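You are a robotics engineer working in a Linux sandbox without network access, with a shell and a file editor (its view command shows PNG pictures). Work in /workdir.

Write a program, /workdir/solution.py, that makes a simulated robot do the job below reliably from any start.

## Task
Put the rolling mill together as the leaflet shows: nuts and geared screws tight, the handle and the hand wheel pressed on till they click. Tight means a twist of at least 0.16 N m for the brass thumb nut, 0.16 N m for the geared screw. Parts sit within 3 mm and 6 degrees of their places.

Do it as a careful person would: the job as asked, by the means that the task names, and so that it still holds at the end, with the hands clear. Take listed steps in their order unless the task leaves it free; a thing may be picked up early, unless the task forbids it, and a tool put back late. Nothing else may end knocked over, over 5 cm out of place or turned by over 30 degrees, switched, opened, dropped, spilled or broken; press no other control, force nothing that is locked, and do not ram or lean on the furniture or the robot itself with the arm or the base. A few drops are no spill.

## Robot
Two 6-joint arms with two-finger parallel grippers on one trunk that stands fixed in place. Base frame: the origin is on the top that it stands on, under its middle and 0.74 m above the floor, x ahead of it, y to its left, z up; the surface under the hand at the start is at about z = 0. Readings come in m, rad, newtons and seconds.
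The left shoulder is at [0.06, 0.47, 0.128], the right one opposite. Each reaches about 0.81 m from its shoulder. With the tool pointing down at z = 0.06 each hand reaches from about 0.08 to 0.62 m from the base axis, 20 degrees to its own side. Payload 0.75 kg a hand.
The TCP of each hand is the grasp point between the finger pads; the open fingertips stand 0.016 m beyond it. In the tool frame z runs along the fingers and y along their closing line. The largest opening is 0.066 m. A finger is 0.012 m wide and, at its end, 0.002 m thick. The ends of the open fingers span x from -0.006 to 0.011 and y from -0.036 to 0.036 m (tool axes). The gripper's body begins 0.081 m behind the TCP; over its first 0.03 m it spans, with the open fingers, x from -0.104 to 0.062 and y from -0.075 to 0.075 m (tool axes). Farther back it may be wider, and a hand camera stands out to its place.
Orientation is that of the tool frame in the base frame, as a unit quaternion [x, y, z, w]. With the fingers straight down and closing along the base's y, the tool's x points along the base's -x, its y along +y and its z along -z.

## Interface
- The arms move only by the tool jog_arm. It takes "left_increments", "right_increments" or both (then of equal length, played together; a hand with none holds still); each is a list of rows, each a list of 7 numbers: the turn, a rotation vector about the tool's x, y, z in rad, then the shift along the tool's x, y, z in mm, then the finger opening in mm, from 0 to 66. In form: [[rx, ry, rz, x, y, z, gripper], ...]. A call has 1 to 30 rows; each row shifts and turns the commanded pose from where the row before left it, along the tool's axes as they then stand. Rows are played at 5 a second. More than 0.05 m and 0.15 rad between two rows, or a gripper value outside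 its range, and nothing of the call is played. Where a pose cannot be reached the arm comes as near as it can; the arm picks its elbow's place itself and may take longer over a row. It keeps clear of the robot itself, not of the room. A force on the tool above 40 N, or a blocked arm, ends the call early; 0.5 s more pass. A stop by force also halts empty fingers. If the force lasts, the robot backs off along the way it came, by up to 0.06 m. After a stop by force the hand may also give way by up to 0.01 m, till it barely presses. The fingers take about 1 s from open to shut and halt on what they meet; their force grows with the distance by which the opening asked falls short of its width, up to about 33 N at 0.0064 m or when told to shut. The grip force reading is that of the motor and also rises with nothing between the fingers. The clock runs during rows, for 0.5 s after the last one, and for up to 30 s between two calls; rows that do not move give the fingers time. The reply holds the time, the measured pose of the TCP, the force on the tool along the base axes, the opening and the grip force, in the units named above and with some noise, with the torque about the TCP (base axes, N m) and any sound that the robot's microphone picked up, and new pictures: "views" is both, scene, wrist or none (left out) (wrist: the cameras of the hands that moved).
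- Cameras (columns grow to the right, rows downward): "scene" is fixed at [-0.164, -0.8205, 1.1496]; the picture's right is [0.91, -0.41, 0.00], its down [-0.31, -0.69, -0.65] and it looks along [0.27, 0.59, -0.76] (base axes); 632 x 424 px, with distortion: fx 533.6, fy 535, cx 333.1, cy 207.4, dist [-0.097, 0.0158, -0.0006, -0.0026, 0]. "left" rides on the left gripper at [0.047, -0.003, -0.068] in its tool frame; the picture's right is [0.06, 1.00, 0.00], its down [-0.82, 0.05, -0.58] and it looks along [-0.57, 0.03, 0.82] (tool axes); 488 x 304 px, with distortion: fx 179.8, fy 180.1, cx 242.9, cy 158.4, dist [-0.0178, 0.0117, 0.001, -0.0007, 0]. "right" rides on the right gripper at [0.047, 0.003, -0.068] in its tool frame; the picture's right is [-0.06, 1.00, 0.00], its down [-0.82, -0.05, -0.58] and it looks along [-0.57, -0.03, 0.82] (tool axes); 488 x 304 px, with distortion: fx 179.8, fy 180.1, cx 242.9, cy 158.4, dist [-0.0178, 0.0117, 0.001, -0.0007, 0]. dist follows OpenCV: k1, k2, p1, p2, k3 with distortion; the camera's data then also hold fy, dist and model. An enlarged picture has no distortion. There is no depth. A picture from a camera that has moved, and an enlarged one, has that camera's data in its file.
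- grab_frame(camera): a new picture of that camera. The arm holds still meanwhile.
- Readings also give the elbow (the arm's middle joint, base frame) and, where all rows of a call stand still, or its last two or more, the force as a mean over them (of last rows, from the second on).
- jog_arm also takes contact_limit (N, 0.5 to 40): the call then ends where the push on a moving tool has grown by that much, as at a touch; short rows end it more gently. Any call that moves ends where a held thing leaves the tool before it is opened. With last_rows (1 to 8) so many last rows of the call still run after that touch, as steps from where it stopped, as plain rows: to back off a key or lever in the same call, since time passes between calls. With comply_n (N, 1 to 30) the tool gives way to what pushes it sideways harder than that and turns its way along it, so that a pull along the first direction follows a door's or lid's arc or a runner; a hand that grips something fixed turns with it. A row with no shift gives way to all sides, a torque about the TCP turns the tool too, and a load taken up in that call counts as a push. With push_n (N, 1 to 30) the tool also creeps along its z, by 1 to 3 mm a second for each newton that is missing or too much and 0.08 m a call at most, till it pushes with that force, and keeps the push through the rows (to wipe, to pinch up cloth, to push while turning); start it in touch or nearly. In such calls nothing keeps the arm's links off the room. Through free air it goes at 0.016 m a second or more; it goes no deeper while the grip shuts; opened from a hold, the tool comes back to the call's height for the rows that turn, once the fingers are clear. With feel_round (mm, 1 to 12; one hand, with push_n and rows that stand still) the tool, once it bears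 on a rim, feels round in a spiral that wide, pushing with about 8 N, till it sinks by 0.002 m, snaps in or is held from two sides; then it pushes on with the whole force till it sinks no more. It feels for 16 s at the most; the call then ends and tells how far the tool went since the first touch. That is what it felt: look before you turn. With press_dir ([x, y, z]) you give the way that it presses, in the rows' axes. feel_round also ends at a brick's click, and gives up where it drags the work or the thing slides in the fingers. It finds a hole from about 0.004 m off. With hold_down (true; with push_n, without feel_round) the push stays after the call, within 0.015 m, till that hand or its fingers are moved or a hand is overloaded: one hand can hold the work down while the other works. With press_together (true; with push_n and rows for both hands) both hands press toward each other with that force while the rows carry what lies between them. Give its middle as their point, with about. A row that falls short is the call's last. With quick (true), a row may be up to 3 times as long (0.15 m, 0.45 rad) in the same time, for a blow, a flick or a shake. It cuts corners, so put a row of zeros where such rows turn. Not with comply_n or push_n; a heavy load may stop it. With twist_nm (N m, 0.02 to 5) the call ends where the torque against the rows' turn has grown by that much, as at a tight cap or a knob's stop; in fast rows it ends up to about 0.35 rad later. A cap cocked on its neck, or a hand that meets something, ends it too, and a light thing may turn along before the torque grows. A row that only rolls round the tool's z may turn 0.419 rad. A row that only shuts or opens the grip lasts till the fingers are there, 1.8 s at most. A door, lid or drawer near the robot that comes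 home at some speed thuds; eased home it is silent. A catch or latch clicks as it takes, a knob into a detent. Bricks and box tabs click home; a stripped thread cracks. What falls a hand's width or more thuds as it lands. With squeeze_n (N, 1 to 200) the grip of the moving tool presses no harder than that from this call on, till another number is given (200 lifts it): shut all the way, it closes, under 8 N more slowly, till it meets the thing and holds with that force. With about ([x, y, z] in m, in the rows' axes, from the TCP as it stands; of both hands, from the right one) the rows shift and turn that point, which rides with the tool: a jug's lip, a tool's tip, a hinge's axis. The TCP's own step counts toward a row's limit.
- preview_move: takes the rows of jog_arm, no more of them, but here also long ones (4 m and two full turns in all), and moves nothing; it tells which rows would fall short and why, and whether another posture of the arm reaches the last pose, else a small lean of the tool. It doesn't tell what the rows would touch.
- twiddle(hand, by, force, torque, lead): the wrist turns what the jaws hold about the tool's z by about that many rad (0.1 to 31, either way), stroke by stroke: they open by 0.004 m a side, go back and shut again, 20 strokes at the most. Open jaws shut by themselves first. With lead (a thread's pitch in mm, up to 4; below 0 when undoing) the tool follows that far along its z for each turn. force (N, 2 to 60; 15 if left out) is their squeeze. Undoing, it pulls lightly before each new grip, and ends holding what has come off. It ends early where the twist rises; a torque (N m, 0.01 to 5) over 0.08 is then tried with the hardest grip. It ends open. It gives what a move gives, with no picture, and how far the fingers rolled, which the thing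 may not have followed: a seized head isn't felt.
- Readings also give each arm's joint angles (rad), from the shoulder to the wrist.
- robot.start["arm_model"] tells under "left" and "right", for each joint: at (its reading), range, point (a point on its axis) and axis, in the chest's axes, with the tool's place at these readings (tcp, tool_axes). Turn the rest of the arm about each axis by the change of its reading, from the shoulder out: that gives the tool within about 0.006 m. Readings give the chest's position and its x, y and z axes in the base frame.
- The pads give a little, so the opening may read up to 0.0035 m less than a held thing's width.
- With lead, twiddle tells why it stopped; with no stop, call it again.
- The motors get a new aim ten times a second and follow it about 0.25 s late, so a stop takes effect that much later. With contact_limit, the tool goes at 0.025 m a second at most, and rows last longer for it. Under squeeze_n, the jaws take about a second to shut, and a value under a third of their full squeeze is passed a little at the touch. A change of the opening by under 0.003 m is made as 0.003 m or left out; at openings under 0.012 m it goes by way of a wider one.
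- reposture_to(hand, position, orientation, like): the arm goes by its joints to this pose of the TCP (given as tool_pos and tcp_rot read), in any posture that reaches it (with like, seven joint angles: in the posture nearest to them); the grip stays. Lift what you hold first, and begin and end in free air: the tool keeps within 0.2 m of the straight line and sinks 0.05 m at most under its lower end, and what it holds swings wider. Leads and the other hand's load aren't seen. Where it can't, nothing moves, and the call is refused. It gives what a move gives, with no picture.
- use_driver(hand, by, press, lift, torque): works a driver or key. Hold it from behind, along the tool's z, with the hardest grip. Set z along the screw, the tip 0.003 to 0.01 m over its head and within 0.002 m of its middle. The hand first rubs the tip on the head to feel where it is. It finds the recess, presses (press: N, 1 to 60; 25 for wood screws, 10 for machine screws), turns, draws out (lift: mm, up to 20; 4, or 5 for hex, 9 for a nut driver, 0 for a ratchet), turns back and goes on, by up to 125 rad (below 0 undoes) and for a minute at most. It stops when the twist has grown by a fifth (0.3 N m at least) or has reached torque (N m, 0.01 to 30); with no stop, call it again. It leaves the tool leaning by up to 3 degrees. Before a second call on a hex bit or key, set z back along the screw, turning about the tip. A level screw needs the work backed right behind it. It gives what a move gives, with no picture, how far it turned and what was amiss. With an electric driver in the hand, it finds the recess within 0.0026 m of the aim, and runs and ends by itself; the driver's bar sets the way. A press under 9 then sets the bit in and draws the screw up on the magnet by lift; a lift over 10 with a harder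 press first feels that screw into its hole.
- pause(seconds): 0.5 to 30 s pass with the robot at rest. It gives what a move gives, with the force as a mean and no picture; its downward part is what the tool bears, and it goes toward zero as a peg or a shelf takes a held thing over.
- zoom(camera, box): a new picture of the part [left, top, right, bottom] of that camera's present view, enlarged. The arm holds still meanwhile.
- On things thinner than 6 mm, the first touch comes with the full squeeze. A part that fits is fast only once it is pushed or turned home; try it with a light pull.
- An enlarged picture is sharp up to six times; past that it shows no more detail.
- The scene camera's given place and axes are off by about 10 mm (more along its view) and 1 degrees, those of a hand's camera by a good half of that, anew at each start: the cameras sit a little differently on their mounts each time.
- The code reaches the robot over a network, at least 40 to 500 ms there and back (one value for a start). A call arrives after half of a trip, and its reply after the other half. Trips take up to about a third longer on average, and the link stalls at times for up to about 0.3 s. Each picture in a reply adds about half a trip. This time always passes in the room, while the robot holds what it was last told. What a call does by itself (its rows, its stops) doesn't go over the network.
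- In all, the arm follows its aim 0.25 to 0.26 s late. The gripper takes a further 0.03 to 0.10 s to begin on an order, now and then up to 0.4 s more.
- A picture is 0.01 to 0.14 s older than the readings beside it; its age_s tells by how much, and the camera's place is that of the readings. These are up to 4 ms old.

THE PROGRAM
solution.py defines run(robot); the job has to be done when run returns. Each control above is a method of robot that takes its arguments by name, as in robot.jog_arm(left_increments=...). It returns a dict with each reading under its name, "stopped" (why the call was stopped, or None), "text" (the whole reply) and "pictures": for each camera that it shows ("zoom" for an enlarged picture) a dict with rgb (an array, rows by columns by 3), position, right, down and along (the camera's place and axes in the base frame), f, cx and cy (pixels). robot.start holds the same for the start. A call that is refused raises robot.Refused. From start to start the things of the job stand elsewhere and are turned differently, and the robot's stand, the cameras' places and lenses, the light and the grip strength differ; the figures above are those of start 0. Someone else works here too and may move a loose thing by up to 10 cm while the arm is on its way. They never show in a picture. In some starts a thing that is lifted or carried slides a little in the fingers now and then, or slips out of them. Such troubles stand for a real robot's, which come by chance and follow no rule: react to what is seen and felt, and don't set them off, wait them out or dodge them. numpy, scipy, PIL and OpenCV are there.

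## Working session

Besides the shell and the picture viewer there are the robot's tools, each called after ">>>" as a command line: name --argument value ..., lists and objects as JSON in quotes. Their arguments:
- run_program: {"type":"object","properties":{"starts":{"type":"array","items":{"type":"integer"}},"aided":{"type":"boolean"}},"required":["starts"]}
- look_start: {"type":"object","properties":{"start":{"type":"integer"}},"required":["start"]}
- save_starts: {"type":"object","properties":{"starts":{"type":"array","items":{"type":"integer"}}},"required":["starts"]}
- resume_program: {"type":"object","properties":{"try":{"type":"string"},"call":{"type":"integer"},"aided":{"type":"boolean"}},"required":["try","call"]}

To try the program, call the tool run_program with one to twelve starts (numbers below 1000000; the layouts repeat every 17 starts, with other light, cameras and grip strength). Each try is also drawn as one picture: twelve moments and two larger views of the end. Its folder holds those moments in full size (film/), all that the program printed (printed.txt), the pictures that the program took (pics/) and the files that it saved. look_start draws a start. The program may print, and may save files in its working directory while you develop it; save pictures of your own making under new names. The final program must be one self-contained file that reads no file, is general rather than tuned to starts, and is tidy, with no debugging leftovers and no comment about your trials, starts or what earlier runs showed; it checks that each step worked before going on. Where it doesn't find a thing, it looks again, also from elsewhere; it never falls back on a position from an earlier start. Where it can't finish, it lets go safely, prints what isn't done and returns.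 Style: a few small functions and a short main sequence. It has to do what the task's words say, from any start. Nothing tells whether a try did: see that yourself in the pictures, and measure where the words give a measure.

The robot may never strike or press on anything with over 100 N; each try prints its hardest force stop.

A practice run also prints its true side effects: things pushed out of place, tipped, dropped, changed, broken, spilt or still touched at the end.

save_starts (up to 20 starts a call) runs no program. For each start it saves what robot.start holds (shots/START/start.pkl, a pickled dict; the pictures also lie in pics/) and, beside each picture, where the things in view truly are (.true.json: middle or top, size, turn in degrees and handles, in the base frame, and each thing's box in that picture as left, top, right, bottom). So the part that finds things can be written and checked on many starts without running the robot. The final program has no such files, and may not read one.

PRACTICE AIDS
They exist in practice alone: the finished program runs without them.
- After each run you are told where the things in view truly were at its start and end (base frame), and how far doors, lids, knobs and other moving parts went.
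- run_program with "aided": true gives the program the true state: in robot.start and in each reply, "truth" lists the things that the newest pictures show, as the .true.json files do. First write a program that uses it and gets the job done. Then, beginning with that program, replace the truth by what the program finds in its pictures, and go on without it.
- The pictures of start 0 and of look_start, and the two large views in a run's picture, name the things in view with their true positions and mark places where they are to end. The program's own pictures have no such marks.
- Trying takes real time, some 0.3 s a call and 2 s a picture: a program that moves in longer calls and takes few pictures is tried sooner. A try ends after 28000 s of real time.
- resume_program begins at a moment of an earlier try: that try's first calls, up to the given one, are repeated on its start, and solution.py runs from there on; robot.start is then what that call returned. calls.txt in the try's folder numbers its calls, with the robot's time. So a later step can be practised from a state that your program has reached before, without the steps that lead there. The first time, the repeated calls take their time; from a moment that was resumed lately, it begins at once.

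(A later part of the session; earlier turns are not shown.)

```bash
cd /workdir/dev; cat start.py harness.py x4.py lib.py t9.py
```

```text
# ---------------------------------------------------------------- getting to know the place

WIDE = [108, 0, 380, 169]


def look_at(cell, arm, point, distance, headings=(0,), slopes=(0, 5, 10, -10, 15, 20, 25, 30, 35, 40)):
    """A wide picture of the table round a point, from the first of these directions that is free; or None."""
    for T in look_poses(arm, point, distance, headings, slopes):
        if cell.room(T, OPEN) > 15:
            arm.opening = OPEN
            cell.travel(arm, T)
            return arm.zoom(WIDE)
    return None


def blue_spot(view):
    """The point of the table at which the picture's largest blue patch lies, or None."""
    colour = np.log(cv2.GaussianBlur(view.rgb.astype(np.float32), (0, 0), 1.5) + 8)
    blue = colour[..., 2] - colour[..., 0]
    mask = cv2.morphologyEx((blue > np.median(blue) + 0.45).astype(np.uint8), cv2.MORPH_CLOSE, np.ones((5, 5)))
    count, _, stats, middles = cv2.connectedComponentsWithStats(mask)
    if count < 2:
        return None
    ray = view.camera[:3, :3] @ np.r_[(middles[1 + stats[1:, 4].argmax()] - view.centre) / view.f, 1]
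    return view.camera[:3, 3] + ray * (30 - view.camera[2, 3]) / ray[2]


def find_frame(cell):
    """Look for the blue frame between the arms; gives the arm that found it."""
    for point, arm in itertools.product(((300, 20, 50), (300, 150, 50), (300, -110, 50), (180, 20, 50)), cell.arms):
        view = look_at(cell, arm, point, 340, (0, -30 * arm.side, -60 * arm.side), (10, 20, 30, 40))
        spot = view and blue_spot(view)
        if spot is not None:
            poses = [inv(view.camera) @ shift(*spot[:2]) @ spin(Z, heading) for heading in range(0, 360, 4)]
            fits = [view.fit(FRAME.shape, seen, spread(10, 3), [arm.fingers()])
                    for _, seen in match(view, FRAME.shape, poses, 30, [arm.fingers()], scale=2)[:10]]
            seen, info, share = max(fits, key=lambda fit: fit[2], default=(None, None, 0))
            say('find', spot.round(), share)
            if share > 0.45:
                cell.calibration.begin(view.camera @ seen)
                cell.calibration.learn(arm, seen, info, True)
                return arm
    raise Mishap('the frame is not to be found')


def frame_look(cell, arm):
    """Learn from a picture of the bare frame; gives how much better its keys show as believed than turned round."""
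    seen, covariance = cell.calibration.expect(arm, True)
    view, others = arm.zoom_on(apply(seen, FRAME.shape.skin), 12), [arm.fingers()]
    roll = min(12, 3 * np.degrees(np.sqrt(covariance[5, 5])))
    poses = [spin(unit(apply(seen, FRAME.shape.ball[0])), turn) @ seen for turn in np.linspace(-roll, roll, 1 + 2 * int(roll / 1.5))]
    got, info, share = max((view.fit(FRAME.shape, start, covariance, others, (12, 8, 4, 2.5), seen)
                            for _, start in match(view, FRAME.shape, poses, view.f * 0.16, others)[:3]),
                           key=lambda fit: fit[2], default=(None, None, 0))
    if share < 0.4:
        say('frame look failed', share)
        return 0.0
    cell.calibration.learn(arm, got, info, True)
    keys = [view.fit(keys_shape(), T, spread(0.3, 0.1), others + [(FRAME.shape, T)], (2.5,))[2] for T in (got, got @ spin(Z, 180))]
    say(arm.name, 'frame', round(share, 2), dif(got, seen), np.round(keys, 2))
    return keys[0] - keys[1]


def calibrate_joints(cell, arm):
    """Look at the frame from postures that differ as much as they can."""
    done, vote = [arm.q], 0.0
    for _ in range(5):
        poses = [T for T in look_poses(arm, apply(cell.calibration.frame, (0, 0, 60)), 270, slopes=(10, 25, 40), row=85)
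                 if abs(arm.joints(T)[5]) < 2.2 and cell.room(T, OPEN) > 10]
        unlike = np.min([np.linalg.norm((arm.joints(np.array(poses)) - q) * [2, 1, 1, 1, 1.5, 0.6], axis=1) for q in done], axis=0)
        cell.travel(arm, poses[unlike.argmax()])
        done.append(arm.q)
        vote += frame_look(cell, arm)
    if vote < 0:
        cell.calibration.state[26] += np.pi


def overview(cell, turn=0):
    """Pictures from above of all the table that the arms reach; each turn takes them from other places."""
    dx, dy, heading = ((0, 0, 0), (40, 45, 25), (-25, -45, -25))[turn % 3]
    views = [look_at(cell, arm, (x + dx, y + dy, 0), 365, (heading * arm.side, 0, -30 * arm.side))
             for arm, columns in zip(cell.arms, ((70, 250, 430), (-50, -230, -410))) for y, way in zip(columns, (-1, 1, -1))
             for x in (90, 230, 370, 510)[::way]]
    return [view for view in views if view]


def start_up(cell):
    """Calibrate both arms and find all things."""
    unseen = Thing(UNSEEN, np.eye(4))
    cell.things.append(unseen)
    for arm in cell.arms:
        cell.park(arm)
        calibrate_camera(cell.calibration, arm)
    first = find_frame(cell)
    for arm in sorted(cell.arms, key=lambda each: each is not first):
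        calibrate_joints(cell, arm)
    cell.frame = Thing(FRAME, cell.calibration.frame)
    views = overview(cell)
    fixtures, wall = find_fixtures(views, cell.frame)
    cell.place_wall(wall)
    say('wall', wall)
    cell.things.remove(unseen)
    cell.things, cell.boards = cell.things + [cell.frame] + fixtures, fixtures[:2]
    cell.things += find_parts(views, cell.missing(), cell.things, cell.boards, ())
    say('world', [(t.kind.name, t.middle.round().tolist(), round(t.share, 2)) for t in cell.things], 'missing', [k.name for k in cell.missing()])


def look_round(cell, point, turn):
    """Two pictures of the table round a point; each turn takes them from other sides."""
    arm = cell.arms[int(point[1] < 0)]
    sides = (((0, (0, 10, 20, 30, 40)), (-70, (20, 30, 40))), ((60, (15, 25, 35)), (-120, (15, 25, 35))))[turn]
    views = [look_at(cell, arm, (*point[:2], 0), 290, np.array([0, -30, 30, -60, 60]) + heading * arm.side, slopes) for heading, slopes in sides]
    return [view for view in views if view]


def survey_anew(cell, turn):
    """Look over all the table and find the loose parts afresh; those that do not show are kept as they were known."""
    views, old = overview(cell, turn), [thing for thing in cell.loose() if thing.kind in PARTS and not thing.sure]
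    cell.things = [thing for thing in cell.things if thing not in old]
    found = find_parts(views, cell.missing(), cell.things, cell.boards, cell.doubted)
    cell.things += found
    for thing in old:
        if thing.kind in cell.missing() and all(np.linalg.norm(thing.middle - other.middle) > 15 for other in found):
            cell.things.append(thing)
    say('survey', turn, [(t.kind.name, t.middle.round().tolist(), round(t.share, 2), round(angle(t.pose[:3, 2], Z))) for t in found], 'missing', [k.name for k in cell.missing()])


def search(cell, kind, point):
    """Look for a part of this kind: near the point where one was lost, then all over the table."""
    known, views = sum(thing.kind is kind for thing in cell.things), []
    for turn in range(2 * (point is None), 4):
        if turn < 2:
            views += look_round(cell, point, turn)
            found = find_parts(views, [kind], cell.things, cell.boards, cell.doubted)
            cell.things += found
            say('search', turn, [(t.kind.name, t.middle.round().tolist(), round(t.share, 2), round(angle(t.pose[:3, 2], Z))) for t in found])
        else:
            cell.surveys += 1
            survey_anew(cell, cell.surveys)
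        if sum(thing.kind is kind for thing in cell.things) > (known if turn < 2 else sum(each.kind is kind and each.seat is not None for each in cell.things)):
            return


import pickle, time, os, re, glob
np.set_printoptions(precision=2, suppress=True, linewidth=200)
OUT = open('out.txt', 'w', buffering=1)
CALLS, SIM, VIEWS = [0], [0.0], [0]
def say(*a): print(f'[{CALLS[0]} {SIM[0]:.0f}s v{VIEWS[0]}]', *a, file=OUT)
def dif(A, B):
    s = step_of(inv(A) @ B); return np.r_[s[:3], np.degrees(s[3:])].round(1)
START = int((re.findall(r'start(\d+)', os.getcwd()) or [os.environ.get('START', 0)])[0])
JOGS = open('jogs.pkl', 'wb')
class Proxy:
    def __init__(s, robot): s.robot, s.start, s.Refused = robot, robot.start, robot.Refused
    def __getattr__(s, name):
        def call(**k):
            r = getattr(s.robot, name)(**k); CALLS[0] += 1
            SIM[0] = r.get('time', SIM[0])
            if name != 'zoom': pickle.dump((CALLS[0], name, k, {a: b for a, b in r.items() if a not in ('pictures', 'truth')}), JOGS); JOGS.flush()
            if r.get('stopped') or name not in ('jog_arm', 'zoom') or 'push_n' in k or 'sound' in r:
                say('   >', name, ' '.join(l for l in r['text'].split('\n') if not re.match(r'(time|left_|right_|chest|(left|right) joints allow)', l))[:420])
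            return r
        return call
os.makedirs('views', exist_ok=True)
LAST = []
def flush_view():
    for v, n in LAST:
        im = (255 * (v.rgb / 255) ** 0.7).astype(np.uint8); im = cv2.resize(im, None, fx=1.5, fy=1.5, interpolation=cv2.INTER_CUBIC)
        for k, (name, shape, seen, share, others) in enumerate(v.drawn):
            P, _ = v.edges(shape, seen, others, 500)
            for u in v.project(apply(seen, P)): cv2.circle(im, tuple(int(round(((a + .5) * 1.5 - .5) * 16)) for a in u), 13, (0, 255, 0), -1, cv2.LINE_AA, 4)
            cv2.putText(im, f'{n} {name} {share:.2f}', (4, 16 + 16 * k), 0, .5, (255, 0, 255), 1, cv2.LINE_AA)
        if not v.drawn: cv2.putText(im, f'{n}', (4, 16), 0, .5, (255, 0, 255), 1, cv2.LINE_AA)
        cv2.imwrite(f'views/{n:03d}.jpg', im[..., ::-1])
        pickle.dump(dict(png=cv2.imencode('.png', v.rgb)[1], f=v.f, cx=v.centre[0], cy=v.centre[1], q=v.q, errors=v.errors, side=v.arm.side, width=v.width,
                         drawn=[(d[0], d[2], d[3]) for d in v.drawn], world=v.world), open(f'views/{n:03d}.pkl', 'wb'))
    LAST.clear()
CELL = []
def world_of(cell): return [(t.kind.name, t.pose, t.seat, t.grip) for t in cell.things]
_zoom = Arm.zoom
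def _logzoom(self, box):
    flush_view(); v = _zoom(self, box); VIEWS[0] += 1
    v.drawn, v.errors, v.world = [], self.errors.copy(), world_of(CELL[0]) if CELL else None
    LAST.append((v, VIEWS[0])); return v
Arm.zoom = _logzoom
_track = track
def track(view, kind, seen, covariance, others, reach):
    r = _track(view, kind, seen, covariance, others, reach)
    view.drawn.append((kind.name, kind.look, r[0], r[2], others)); return r
_recognise = recognise
def recognise(view, kinds, middle, hiding, *a, **k):
    t = _recognise(view, kinds, middle, hiding, *a, **k); view.drawn.clear()
    if t: view.drawn.append(('? ' + t.kind.name, t.kind.look, inv(view.camera) @ t.pose, t.share, view.blockers(hiding)))
    return t
KK = {k.name: k for k in PARTS + (FRAME, LEAFLET, ROLLER_BOARD, PARTS_BOARD, ROBOT, UNSEEN, WALL)}
def checkpoint(cell, name):
    pickle.dump(dict(calls=CALLS[0], state=cell.calibration.state, cov=cell.calibration.covariance, world=world_of(cell),
                     arms=[(a.slack, a.opening, a.parked, a.held and cell.things.index(a.held)) for a in cell.arms]), open(f'cp_{name}.pkl', 'wb'))
    say('checkpoint', name)
def restore(robot, path=None, fresh=False):
    path = path and sorted(glob.glob(f'/workdir/runs/{path[0]}_start{START}/cp_{path[1]}.pkl'))[-1]
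    cell = Cell(Proxy(robot)); CELL.append(cell); cal = cell.calibration
    if path:
        c = pickle.load(open(path, 'rb')); CALLS[0] = 0 if fresh else c['calls']; cell.things = []
        for name, T, seat, grip in c['world']:
            cell.things.append(Thing(KK[name], T)); cell.things[-1].seat, cell.things[-1].grip = seat, grip
        for a, (slack, opening, parked, held) in zip(cell.arms, c['arms']): a.slack, a.opening, a.parked, a.held = slack, opening, parked, held and cell.things[held]
        for a in cell.arms:
            a.hold = a.width
            if fresh: a.slack, a.parked, a.opening = np.zeros(6), False, OPEN
        if cell.things[1].kind is not WALL: cell.things.insert(1, Thing(WALL, shift(y=590 if START in (4, 8) else 640)))
        cell.place_wall(cell.things[1].pose[1, 3])
    else:
        start_up(cell); checkpoint(cell, 'start'); return cell
    cal.state, cal.covariance = c['state'], c['cov']
    for a in cell.arms: a.errors = cal.state[cal.block(a)]
    cell.frame = [t for t in cell.things if t.kind is FRAME][0]; cell.boards = [t for t in cell.things if t.kind in (ROLLER_BOARD, PARTS_BOARD)]
    cell.rebuild_mill()
    return cell


def work(cell, which):
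    try:
        for k in which:
            t0 = time.process_time()
            n = sum(t.seat is not None for t in cell.things); say('STEP', k)
            if not install(cell, STEPS[k]):
                say('FAILED', k)
                if n == sum(t.seat is not None for t in cell.things): break
            checkpoint(cell, k); say('cpu', round(time.process_time() - t0, 1))
    except Exception as e:
        import traceback; say(traceback.format_exc()[-900:])
        say('MISHAP', e); checkpoint(cell, 'mishap'); cell.arms[0].zoom([0, 0, 488, 304]); cell.arms[1].zoom([0, 0, 488, 304])
    finally:
        flush_view()




def run(robot):
    cell = restore(robot)
    work(cell, range(20))
    for arm in cell.arms: cell.park(arm)
    say('END', cell.arms[0].bumps, cell.arms[1].bumps)
import pickle, sys, json, time, os
sys.path.insert(0,'/workdir/dev')
exec(open('/workdir/dev/devlib.py').read())
for _f in ('kinem','parts','kinds','arm','calib','survey','sight','grasp','world','steps','start','plan'):
    if os.path.exists(f'/workdir/dev/{_f}.py'): exec(compile(open(f'/workdir/dev/{_f}.py').read(),_f+'.py','exec'))
class FakeRobot:
    def __init__(s,n=0): s.start=pickle.load(open(f'/workdir/shots/{n}/start.pkl','rb'))
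import glob
def rundir(n): return sorted(glob.glob(f'/workdir/runs/01[01]_start{n}' if n<15 else f'/workdir/runs/012_start{n}'))[-1]
def load(n,tags=None,d=None):
    d=d or rundir(n); L=pickle.load(open(d+'/log.pkl','rb')); st=pickle.load(open(d+'/extra.pkl','rb'))['state']
    out=[]
    for e in L:
        if tags and e['tag'] not in tags: continue
        er=st[:12] if e['side']==1 else st[12:24]
        a=Arm.__new__(Arm); a.side=e['side']; a.errors=er; a.q=e['q']; a.width=e['width']
        v=View(e['pic'],a); v.side=e['side']; v.tag=e['tag']; v.fingers=v.blockers([])[0]; out.append(v)
    return out,shift(*st[24:26])@spin(Z,np.degrees(st[26]))
def ortho(v,x,y,z,k=2,T=np.eye(4),grid=20):
    gx,gy=np.meshgrid(np.arange(x[0],x[1],1/k),np.arange(y[0],y[1],1/k),indexing='ij')
    u=v.project(apply(inv(v.camera)@T,np.dstack([gx,gy,np.full_like(gx,z)]))).astype(np.float32)
    im=cv2.remap(v.rgb,u[...,0],u[...,1],cv2.INTER_CUBIC)
    if grid:
        for a in range(int(np.ceil(x[0]/grid))*grid,int(x[1]),grid):
            cv2.putText(im,str(a),(0,int((a-x[0])*k)+4),0,.35,(255,0,255),1)
            for b in range(int(np.ceil(y[0]/grid))*grid,int(y[1]),grid): cv2.circle(im,(int((b-y[0])*k),int((a-x[0])*k)),1,(255,0,255),-1)
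        for b in range(int(np.ceil(y[0]/grid))*grid,int(y[1]),grid): cv2.putText(im,str(b),(int((b-y[0])*k)-12,9),0,.33,(255,0,255),1)
    return im
def truth(n):
    seen={}
    for f in glob.glob(f'/workdir/shots/{n}/pics/*.true.json'):
        for t in json.load(open(f))['things']: seen[t['name'],tuple(t['centre'])]=t
    return list(seen.values())
KK={k.name:k for k in PARTS+(FRAME,LEAFLET,ROLLER_BOARD,PARTS_BOARD,ROBOT,WALL,UNSEEN)}
def loadview(run,n):
    d=glob.glob(f'/workdir/runs/*{run.replace("_","_start")}')[0]; e=pickle.load(open(f'{d}/views/{n:03d}.pkl','rb'))
    a=Arm.__new__(Arm); a.side=e['side']; a.errors=e['errors']; a.q=e['q']; a.width=e['width']; a.held=None
    v=View(dict(rgb=cv2.imdecode(e['png'],1),f=e['f'],cx=e['cx'],cy=e['cy']),a); v.drawn=e['drawn']; v.things=[]
    for name,T,seat,grip in e['world'] or []:
        v.things.append(Thing(KK[name],T)); v.things[-1].seat,v.things[-1].grip=seat,grip
    return v
def cell_from(path,n=0):
    c=pickle.load(open(path,'rb')); cell=Cell(FakeRobot(n)); cell.things=[]; cal=cell.calibration
    for name,T,seat,grip in c['world']:
        cell.things.append(Thing(KK[name],T)); cell.things[-1].seat,cell.things[-1].grip=seat,grip
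    cal.state,cal.covariance=c['state'],c['cov']
    if cell.things[1].kind is not WALL: cell.things.insert(1, Thing(WALL, shift(y=590 if n in (4, 8) else 640)))
    cell.place_wall(cell.things[1].pose[1, 3])
    for a in cell.arms: a.errors=cal.state[cal.block(a)]
    cell.frame=[t for t in cell.things if t.kind is FRAME][0]; cell.boards=[t for t in cell.things if t.kind in (ROLLER_BOARD,PARTS_BOARD)]
    cell.rebuild_mill(); return cell
def say(*a): print(*a)
def dif(A, B):
    s = step_of(inv(A) @ B); return np.r_[s[:3], np.degrees(s[3:])].round(1)
"""t9.py start[:turn] ...: detector on saved overviews -> /tmp/det/<start>_<turn>.pkl"""
from lib import *
os.makedirs('/tmp/det',exist_ok=True)
NM={'short bronze bearing':'short bearing','tall bronze bearing':'tall bearing','black pressure block':'pressure block','red bridge':'bridge','mill washer':'washer','brass thumb nut':'thumb nut'}
def run_of(n): return next(r for r in ('021','020') if glob.glob(f'/workdir/runs/{r}_start{n}/views/051.pkl') and os.path.exists(f'/workdir/runs/{r}_start{n}/cp_start.pkl'))
def views_of(n,turn): return [loadview(f'{run_of(n)}_{n}',k) for k in range(16+12*turn,28+12*turn)]
def cell_of(n): return cell_from(f'/workdir/runs/{run_of(n)}_start{n}/cp_start.pkl',n)
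if __name__=='__main__':
  for a in sys.argv[1:]:
    n=int(a.split(':')[0])
    for turn in [int(a.split(':')[1])] if ':' in a else range(3):
        c=cell_of(n); V=views_of(n,turn)+views_of(n,(turn+1)%3); t=time.time(); known=[x for x in c.things if x.kind not in PARTS]
        found=find_parts(V,[k for k in PARTS for _ in range(k.count)],known,c.boards,())
        pickle.dump([(f.kind.name,f.pose,f.share,f.evidence) for f in found],open(f'/tmp/det/{n}_{turn}.pkl','wb')); print(n,turn,round(time.time()-t),len(found),flush=True)
```

```bash
cd /workdir/dev; cat plan.py steps.py
```

```text
# ---------------------------------------------------------------- taking and putting

def identify(cell, arm, thing):
    """Make sure from close by what a part is and how it lies; whether it is as it was believed to be."""
    view, old = cell.picture(arm, [thing], 22), Thing(thing.kind, thing.pose)
    kinds = [kind for kind in twins(thing.kind) if sum(other.kind is kind and other.seat is not None for other in cell.things) < kind.count]
    found = recognise(view, kinds, thing, cell.near(thing.middle, thing), cell.boards)
    say('  identify', thing.kind.name, found and (found.kind.name, round(found.share, 2), found.middle - thing.middle, round(angle(found.pose[:3, 2], Z))))
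    if not found or found.share < 0.45:
        raise Mishap(f'the {thing.kind.name} is not there')
    thing.kind, thing.sure = found.kind, True
    thing.pose = unspun(found.kind, nearest(found.pose @ symmetries(found.kind), old.pose), old.pose)
    return thing.kind is old.kind and angle_between(thing.pose, old.pose) < 6 and np.linalg.norm(thing.middle - old.middle) < 8


def reach_for(cell, carry):
    """Bring the open fingers round the part, looking at it on the way; whether it lies as the plan took it to."""
    arm, thing, hold = carry.arm, carry.source.thing, carry.grasp.tool
    arm.opening, thing.pose = carry.take[2], carry.take[1] @ inv(hold)
    cell.travel(arm, arm.eased(thing.pose @ hold @ shift(z=-65)))
    if not (thing.sure or identify(cell, arm, thing)):
        return False
    arm.go(arm.eased(thing.pose @ hold @ shift(z=-25)), within=3)
    if not cell.see_part(arm, thing, [thing.pose]):
        raise Mishap(f'the {thing.kind.name} is not where it was')
    arm.go(thing.pose @ hold, within=1.3, tries=3, pace=10)
    say('  at part', round(thing.share, 2), dif(thing.pose @ hold, arm.tool), arm.force)
    if arm.off(thing.pose @ hold) > 4:
        raise Mishap(f'the hand does not get to the {thing.kind.name}')
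    if carry.grasp.grazes:
        arm.push(2, -Z, 5)
        say('  grazed', dif(thing.pose @ hold, arm.tool), arm.force)
    return True


def lift(cell, carry):
    """Shut the fingers on the part and lift it."""
    arm, thing, grip = carry.arm, carry.source.thing, inv(carry.arm.tool) @ carry.source.thing.pose
    arm.grip(0.0, rest=2, squeeze_n=200)
    say('  gripped', round(arm.width, 2), 'of', carry.grasp.width, 'force', arm.reply[arm.name + '_finger_force'])
    if abs(arm.width - carry.grasp.width + 0.5) > 3:
        raise Mishap(f'the fingers missed the {thing.kind.name}')
    thing.grip, thing.sure = shift(y=-apply(grip @ carry.grasp.tool, (2.5, 0, 13))[1]) @ grip, False
    arm.held, arm.hold = thing, arm.width
    if arm.go(pose(carry.source.way * max(40, carry.source.heights[-1])) @ arm.tool, tries=1, pace=15, contact_limit=25):
        let_go(arm, carry.take[2])
        raise Mishap(f'the {thing.kind.name} is stuck')
    before = thing.grip
    seen = cell.see_load(arm)
    say('  in hand', seen, round(thing.share, 2), round(arm.width, 2), dif(before, thing.grip))


def let_go(arm, opening):
    thing, arm.held = arm.held, None
    thing.pose, thing.grip = arm.tool @ thing.grip, None
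    arm.grip(opening, rest=2)


def withdraw(cell, arm, way, far):
    """Draw the open hand back from what it has let go, along its own axis or along `way`, whichever is freer."""
    ways = (-arm.tool[:3, 2], way)
    rooms = [sum(cell.room(pose(each * h) @ arm.tool, arm.opening, most=2) for h in (6, 12, 20, 30)) for each in ways]
    arm.go(arm.eased(pose(ways[int(rooms[1] > rooms[0] + 1)] * far) @ arm.tool), tries=1, pace=15)


def set_down(cell, arm, where, opening):
    """Stand the held part on the table in this pose."""
    thing = arm.held
    cell.travel(arm, arm.eased(shift(z=45) @ where @ inv(thing.grip)))
    cell.see_load(arm)
    arm.go(shift(z=8) @ where @ inv(thing.grip), pace=15)
    for _ in range(2):
        if (arm.tool @ thing.grip)[2, 3] > where[2, 3] + 1.5:
            arm.go(shift(z=-3) @ where @ inv(thing.grip), tries=1, pace=4, touching=True)
    say('  set down', dif(where, arm.tool @ thing.grip), arm.force)
    let_go(arm, opening)
    thing.pose = where
    withdraw(cell, arm, Z, 55)


def lay_aside(cell, arm):
    """Lay the held part on a free spot, whichever way up it is held."""
    thing, turns = arm.held, np.array([spin(Z, turn) for turn in range(0, 360, 30)])
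    tools = []
    for spot, T in itertools.product(free_spots(cell, thing), turns @ pose(turn=arm.tool[:3, :3])):
        low = min(apply(T @ thing.grip, thing.kind.shape.skin)[:, 2].min(), apply(T, hand_shape(round(arm.width)).skin)[:, 2].min() - 3)
        tools.append(shift(*spot, -low) @ T)
    tools.sort(key=lambda T: float(arm.effort(T)))
    tool = next((T for T in tools if cell.room(shift(z=10) @ T, min(arm.width + 16, OPEN)) > 8), tools[0])
    set_down(cell, arm, tool @ thing.grip, arm.width + 16)


class Fitting:
    """A held part on its way into its seat."""

    def __init__(self, cell, carry, step):
        self.cell, self.arm, self.thing, self.step = cell, carry.arm, carry.arm.held, step
        self.seat = step.seat @ inv(carry.target.pose) @ carry.put[1] @ inv(carry.grasp.tool)

    @property
    def way(self):
        return self.cell.frame.pose[:3, :3] @ self.step.way

    @property
    def offset(self):
        """From the seat to the part, in the frame's axes."""
        return (inv(self.cell.frame.pose) @ self.arm.tool @ self.thing.grip)[:3, 3] - self.seat[:3, 3]

    @property
    def height(self):
        return self.offset @ self.step.way

    @property
    def aside(self):
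        return np.linalg.norm(np.cross(self.offset, self.step.way))

    def aim(self, height):
        return self.step.at(self.cell, self.seat, height) @ inv(self.thing.grip)

    def approach(self):
        over = 160 - apply(self.seat, self.thing.kind.shape.skin)[:, 2].min() if self.step.way is Z else 0
        self.cell.travel(self.arm, self.arm.eased(self.aim(max(over, self.step.entry + 25))))
        if over > self.step.entry + 40:
            self.look()

    def look(self):
        f0, g0 = self.cell.frame.pose, self.thing.grip
        ok = self.cell.see_mill(self.arm), self.cell.see_load(self.arm)
        say('  look', ok, 'mill', round(self.cell.frame.share, 2), dif(f0, self.cell.frame.pose), 'load', round(self.thing.share, 2), dif(g0, self.thing.grip), self.offset)

    def line_up(self):
        """Hold the part just before its first narrow place, as exactly as the camera and the joints allow."""
        self.arm.go(self.aim(self.step.entry + 12), within=3, pace=15)
        self.look()
        for _ in range(4):
            self.arm.go(self.aim(min(self.height - 2, self.step.entry + 3) if self.aside < 2.5 else self.height), tries=1, pace=3, touching=self.height < self.step.entry + 1)
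            say('  near', self.offset, angle_between(self.aim(0), self.arm.tool).round(2))
            if self.aside < 1.8 and self.height < self.step.entry + 5.5:
                break

    def sink(self, height, enough, pace):
        """Move in to this height, feeling for the way if the part stops short of `enough`; whether it got there."""
        for _ in range(2):
            before = self.height
            if before > enough:
                self.arm.go(self.aim(height), tries=1, pace=pace, touching=True, contact_limit=16)
                say('  sink', self.offset, 'to', height, self.arm.force)
            if self.height > before - 6:
                break
        if self.height > enough:
            self.arm.push(6, -self.way, feel_round=3)
            say('  felt', self.offset, self.arm.force)
        return self.height <= enough

    def draw_out(self):
        """Go back to before the first narrow place; whether the part came along."""
        self.arm.go(pose(self.way * (self.step.entry + 9 - self.height)) @ self.arm.tool, tries=2, pace=6, contact_limit=14)
        say('  drawn out', self.offset, self.arm.force)
        return self.height > self.step.entry


def insert(cell, carry, step):
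    """Bring the held part into its seat and let it go there; gives the seat, turned as the part is."""
    fitting, arm, release = Fitting(cell, carry, step), carry.arm, carry.put[3]
    for each in cell.arms:
        each.clicked = False
    fitting.approach()
    for _ in range(4):
        fitting.line_up()
        past = max(step.entry - 7, release - 1.5)
        if fitting.sink(past, step.entry - 3.5, 3) and fitting.sink(release - 1.5, release + 2.5, 7) or not fitting.draw_out():
            break
    else:
        raise Mishap(f'the {step.kind.name} does not go in')
    if step.kind is WHEEL:
        press_home(cell, arm, -fitting.way)
        say('  wheel at', fitting.offset)
    let_go(arm, carry.put[2])
    withdraw(cell, arm, fitting.way, 35)
    return fitting.seat


def inspect(cell, arm, step, thing, seat, rest):
    """Look whether a part stands in its seat at the height `rest`, and again from elsewhere if it seems not to.
    It is left with the pose in which it was seen."""
    heights, found = [rest] + [h for h in {*np.arange(5, 21, 5.0), step.entry} if rest + 3 < h <= step.entry], None
    for look in range(3):
        thing.pose = step.at(cell, seat, rest)
        cell.view_from_best(arm, thing, elsewhere=look > 0)
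        cell.see_mill(arm)
        aimed, way = Thing(thing.kind, step.at(cell, seat, rest)), cell.frame.pose[:3, :3] @ step.way
        if cell.see_part(arm, thing, [step.at(cell, seat, h) for h in heights], 0.7 + 1.8 * np.abs(way)):
            offset = thing.middle - aimed.middle
            say('  inspect', round(thing.share, 2), cell.frame.pose[:3, :3].T @ offset, angle_between(aimed.pose, thing.pose).round(1))
            if offset @ way < 2.8 and np.linalg.norm(np.cross(offset, way)) < 2.8 and angle_between(aimed.pose, thing.pose) < 5.5:
                return True
            if found is not None:
                return False
            found = thing.pose
    if found is None:
        raise Mishap(f'the {step.kind.name} is not in the mill')
    thing.pose = found
    return False


# ---------------------------------------------------------------- screwing and pressing home

THREADS = {NUT: (1.25, 21.6, 3.5, 15), SCREW: (1.5, 49, 41, 8)}  # lead, width of the head, height of the fingertips, light squeeze
STROKE, FREE_RUN = 5.2, 34.0  # rad: one turn of the wrist, and how far a thread surely runs before it seats
TIGHT, ENOUGH = 0.25, 0.19  # N m: the twist aimed at, and the least that will do if the fingers slip


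def press_home(cell, arm, way):
    """Press harder and harder till it clicks."""
    for force in (12, 16, 20, 24, 28, 30):
        if not cell.clicked:
            arm.push(force, way, 8)
            say('  pressed', force, arm.tool[:3, 3], arm.force, arm.clicked)


def come_over(cell, step, thing, tip, opening, roll):
    """Bring a hand upright over a part in the mill, with its last joint at `roll`, and look at the part from there.
    Gives the arm and the pose in which the fingertips are at the part's height `tip`."""
    upright = shift(*thing.pose[:3, 3] + Z * (tip + 16)) @ DOWN
    arm = min(cell.arms, key=lambda each: backward(upright, each.side)[1])
    upright = upright @ spin(Z, np.degrees(arm.side * arm.joints(upright)[5] + roll))
    arm.opening, hold = opening, inv(pose(thing.pose[:3, 3])) @ upright
    cell.travel(arm, arm.eased(shift(z=40) @ upright))
    arm.go(arm.eased(shift(z=22) @ upright), within=3)
    before = thing.pose
    seen = cell.see_part(arm, thing, [thing.pose], (3, 3, 1))
    say('  over', arm.name, seen, round(thing.share, 2), dif(before, thing.pose))
    return arm, pose(thing.pose[:3, 3]) @ hold


def run_down(arm, squeeze, fast):
    """One stroke with a light grip, of which so many rad go fast; whether the twist rose."""
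    arm.grip(0.0, squeeze_n=squeeze)
    return any(arm.roll(turn, pace, twist_nm=0.1) for turn, pace in ((fast, 0.41), (STROKE - fast, 0.1)) if turn > 0.05)


def pull_tight(arm):
    """Turn on in small steps with the hardest grip; the highest twist felt beyond the wrist's own friction."""
    arm.roll(0.06, 0.1)
    friction, peak, log = max(arm.twist, 0.0), 0.0, []
    arm.grip(0.0, rest=2, squeeze_n=200)
    for k in range(16):
        if peak < TIGHT and (k < 10 or peak > 0.1):
            arm.roll(0.025 if arm.twist > friction + 0.07 else 0.04, 0.1)
            peak = max(peak, arm.twist - friction); log.append(round(float(arm.twist), 2))
    say('  pulled', round(friction, 2), log, round(arm.width, 1))
    return peak


def tighten(cell, step, thing):
    """Run a nut or a screw down its thread and pull it tight; the arm that did it, and whether it is tight."""
    lead, width, tip, squeeze = THREADS[step.kind]
    arm, start = come_over(cell, step, thing, tip, width + 12, -STROKE / 2)
    turned, peaks, seated = 0.0, [0.0], False
    for _ in range(18):
        goal = shift(z=-min(lead * turned / 2 / np.pi, step.rest)) @ start
        if not turned or arm.off(goal) > 2:
            arm.go(goal, within=1.2, tries=3, pace=6)
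        before, d0 = arm.q[5], dif(goal, arm.tool)
        if seated:
            peaks.append(pull_tight(arm))
            seated = peaks[-1] > 0.1
        else:
            seated = run_down(arm, squeeze, np.clip(FREE_RUN - turned, 0, STROKE)) or turned > FREE_RUN
        turn = abs(arm.q[5] - before)
        say('  stroke', d0[:3], round(turned + turn, 1), seated, 'w', round(arm.width, 1), 'twist', round(arm.twist, 2), arm.tool[:3, 3] - goal[:3, 3])
        arm.grip(width + 12, squeeze_n=200)
        if max(peaks) > (TIGHT if len(peaks) < 4 else ENOUGH) or len(peaks) > 6:
            break
        arm.roll(-turn, 0.41)
        if not seated:
            arm.play([[0, 0, 0, 0, 0, lead * turn / 2 / np.pi]])
        turned += turn
    arm.go(arm.eased(shift(z=30) @ arm.tool), tries=1)
    return arm, max(peaks) > ENOUGH


def press_handle(cell, step, thing):
    """Press the handle home with the tips of the shut fingers; the arm that did it, and whether it clicked."""
    arm, touch = come_over(cell, step, thing, 25.5, 40, 0)
    arm.grip(0.0, squeeze_n=200)
    arm.go(touch @ shift(-4, 0, -3), pace=6, tries=3, within=1.5, touching=True)
    press_home(cell, arm, -Z)
    arm.go(arm.eased(shift(z=30) @ arm.tool), tries=1)
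    arm.opening = 40
    return arm, cell.clicked


def fasten(cell, step, thing, seat):
    """Screw or press a part home from where it rests; whether it is fast and in its place."""
    for _ in range(3):
        try:
            arm, fast = (press_handle if step.kind is HANDLE else tighten)(cell, step, thing)
            if inspect(cell, arm, step, thing, seat, 0) and fast:
                return True
        except Mishap as mishap:
            say('MISHAP', mishap)
            for arm in cell.arms:
                get_clear(arm)
    return False


# ---------------------------------------------------------------- the job

def get_clear(arm):
    """Open an empty hand and raise it."""
    if not arm.parked:
        arm.grip(max(arm.opening, arm.width + 12), squeeze_n=200)
        arm.go(arm.eased(shift(z=np.clip(260 - arm.tool[2, 3], 0, 60)) @ arm.tool), tries=1)


def recover(cell, arm, thing):
    """After a mishap with a part: get the hand free and forget where the part was. Gives the point to look near."""
    with contextlib.suppress(Mishap):
        if arm.held and arm.width > arm.hold - 4:
            lay_aside(cell, arm)
    with contextlib.suppress(Mishap):
        if arm.held:
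            thing.pose, thing.grip, arm.held = arm.tool @ thing.grip, None, None
        get_clear(arm)
    cell.things.remove(thing)
    cell.doubted.append(thing)
    return thing.middle


def choose(cell, step):
    """The loose part to use for a step, or None. A bearing not yet seen from close by may be of either height."""
    things = [thing for thing in cell.loose() if thing.kind is step.kind or thing.kind in twins(step.kind) and not thing.sure]
    thing = min(things, default=None, key=lambda each: (each.kind is not step.kind, not each.sure,
                                                        np.linalg.norm(each.middle - apply(cell.frame.pose, step.seat[:3, 3]))))
    if thing:
        thing.kind = step.kind
    return thing


def bring(cell, step, carry, target):
    """Carry a part to its seat or to a stop on the way; gives the seat if it got there."""
    if not reach_for(cell, carry):
        return None
    lift(cell, carry)
    if carry.target is target:
        return insert(cell, carry, step)
    return set_down(cell, carry.arm, carry.put[1] @ inv(carry.grasp.tool), carry.put[2])


def install(cell, step):
    """Carry out a step of the leaflet; whether it is done."""
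    lost = stuck = None
    for _ in range(12):
        if not stuck and (lost is not None or not choose(cell, step)):
            search(cell, step.kind, lost)
        thing, lost = stuck or choose(cell, step), None
        if not thing or sum(arm.bumps for arm in cell.arms) > 6:
            say('none known'); return False
        source, target = step.place(cell, thing, thing.pose) if stuck else Place(cell, thing, thing.pose), step.place(cell, thing)
        carry, stuck = plan(source, target), None
        if not carry:
            say('no plan', thing.kind.name, thing.middle.round(), round(angle(thing.pose[:3, 2], Z)))
            cell.things.remove(thing)
            cell.doubted.append(thing)
            lost = thing.middle
            continue
        say('PLAN', thing.kind.name, thing.middle.round(), carry.arm.name, round(carry.cost, 1), 'w', carry.grasp.width, 'tilt', round(angle(carry.take[1][:3, 2], -Z)), round(angle(carry.put[1][:3, 2], -Z)), 'drop', round(carry.put[3], 1), 'direct' if carry.target is target else carry.target.pose[:3, 3])
        try:
            seat = bring(cell, step, carry, target)
            if seat is None:
                continue
            if not inspect(cell, carry.arm, step, thing, seat, step.rest):
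                stuck, thing.sure = thing, True
                continue
        except Mishap as mishap:
            say('MISHAP', mishap, carry.arm.tool[:3, 3].round())
            carry.grasp.discourage()
            lost = recover(cell, carry.arm, thing)
            continue
        done = fasten(cell, step, thing, seat) if step.rest else step.kind is not WHEEL or cell.clicked
        thing.seat = seat
        cell.place_mill(cell.frame.pose)
        cell.rebuild_mill()
        return done
    return False


# ---------------------------------------------------------------- the leaflet

class Step:
    """A part and its seat in the frame's axes. It comes in along `way`, meets its first narrow place `entry` mm before
    the seat, may be let go between the two heights of `drop`, and stays at the height `rest` till it is screwed or pressed home."""

    def __init__(self, kind, seat, entry, drop=(0, 0), rest=0.0, way=Z):
        self.kind, self.seat, self.entry, self.drop, self.rest, self.way = kind, seat, entry, drop, rest, way

    def place(self, cell, thing, where=None):
        """The seat as a place; or else the pose on the way there at which the part got stuck."""
        frame = cell.frame.pose
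        way, heights = frame[:3, :3] @ self.way, (0, self.entry + 8)
        if where is None:
            return Place(cell, thing, frame @ self.seat, way, heights, self.drop, 30 if self.kind is NUT else 180)
        return Place(cell, thing, where, way, heights)

    def at(self, cell, seat, height):
        return cell.frame.pose @ pose(self.way * height) @ seat


ENDS, LYING = (-1, 1), spin(Y, 90)
STEPS = [*[Step(SHORT, shift(48 * a, 0, 34), 84, (14, 23)) for a in ENDS],
         Step(PLAIN, shift(z=56.5) @ LYING, 17),
         *[Step(TALL, shift(48 * a, 0, 56), 62, (0, 6)) for a in ENDS],
         Step(GROOVED, shift(z=90.3) @ LYING, 17),
         *[Step(BLACK, shift(48 * a, 0, 91), 27, (5, 8)) for a in ENDS],
         Step(TABLE, shift(0, -42.2, 14), 14),
         Step(GUARD, shift(-75, 0, 14), 13),
         Step(BRIDGE, shift(z=118), 28),
         *[Step(WASHER, shift(48 * a, 26 * a, 128), 18, (3, 9)) for a in ENDS],
         *[Step(NUT, shift(48 * a, 26 * a, 130), 16, (7.5, 7.5), 7.4) for a in ENDS],
         *[Step(SCREW, shift(48 * a, 0, 110), 18, (9.5, 9.5), 9.3) for a in ENDS],
         Step(GEAR, shift(z=150), 10),
         Step(HANDLE, shift(z=169), 11, (2.5, 6), 2.4),
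         Step(WHEEL, shift(69, 0, 56.5) @ LYING, 19.5, (1.5, 1.5), way=X)]
```

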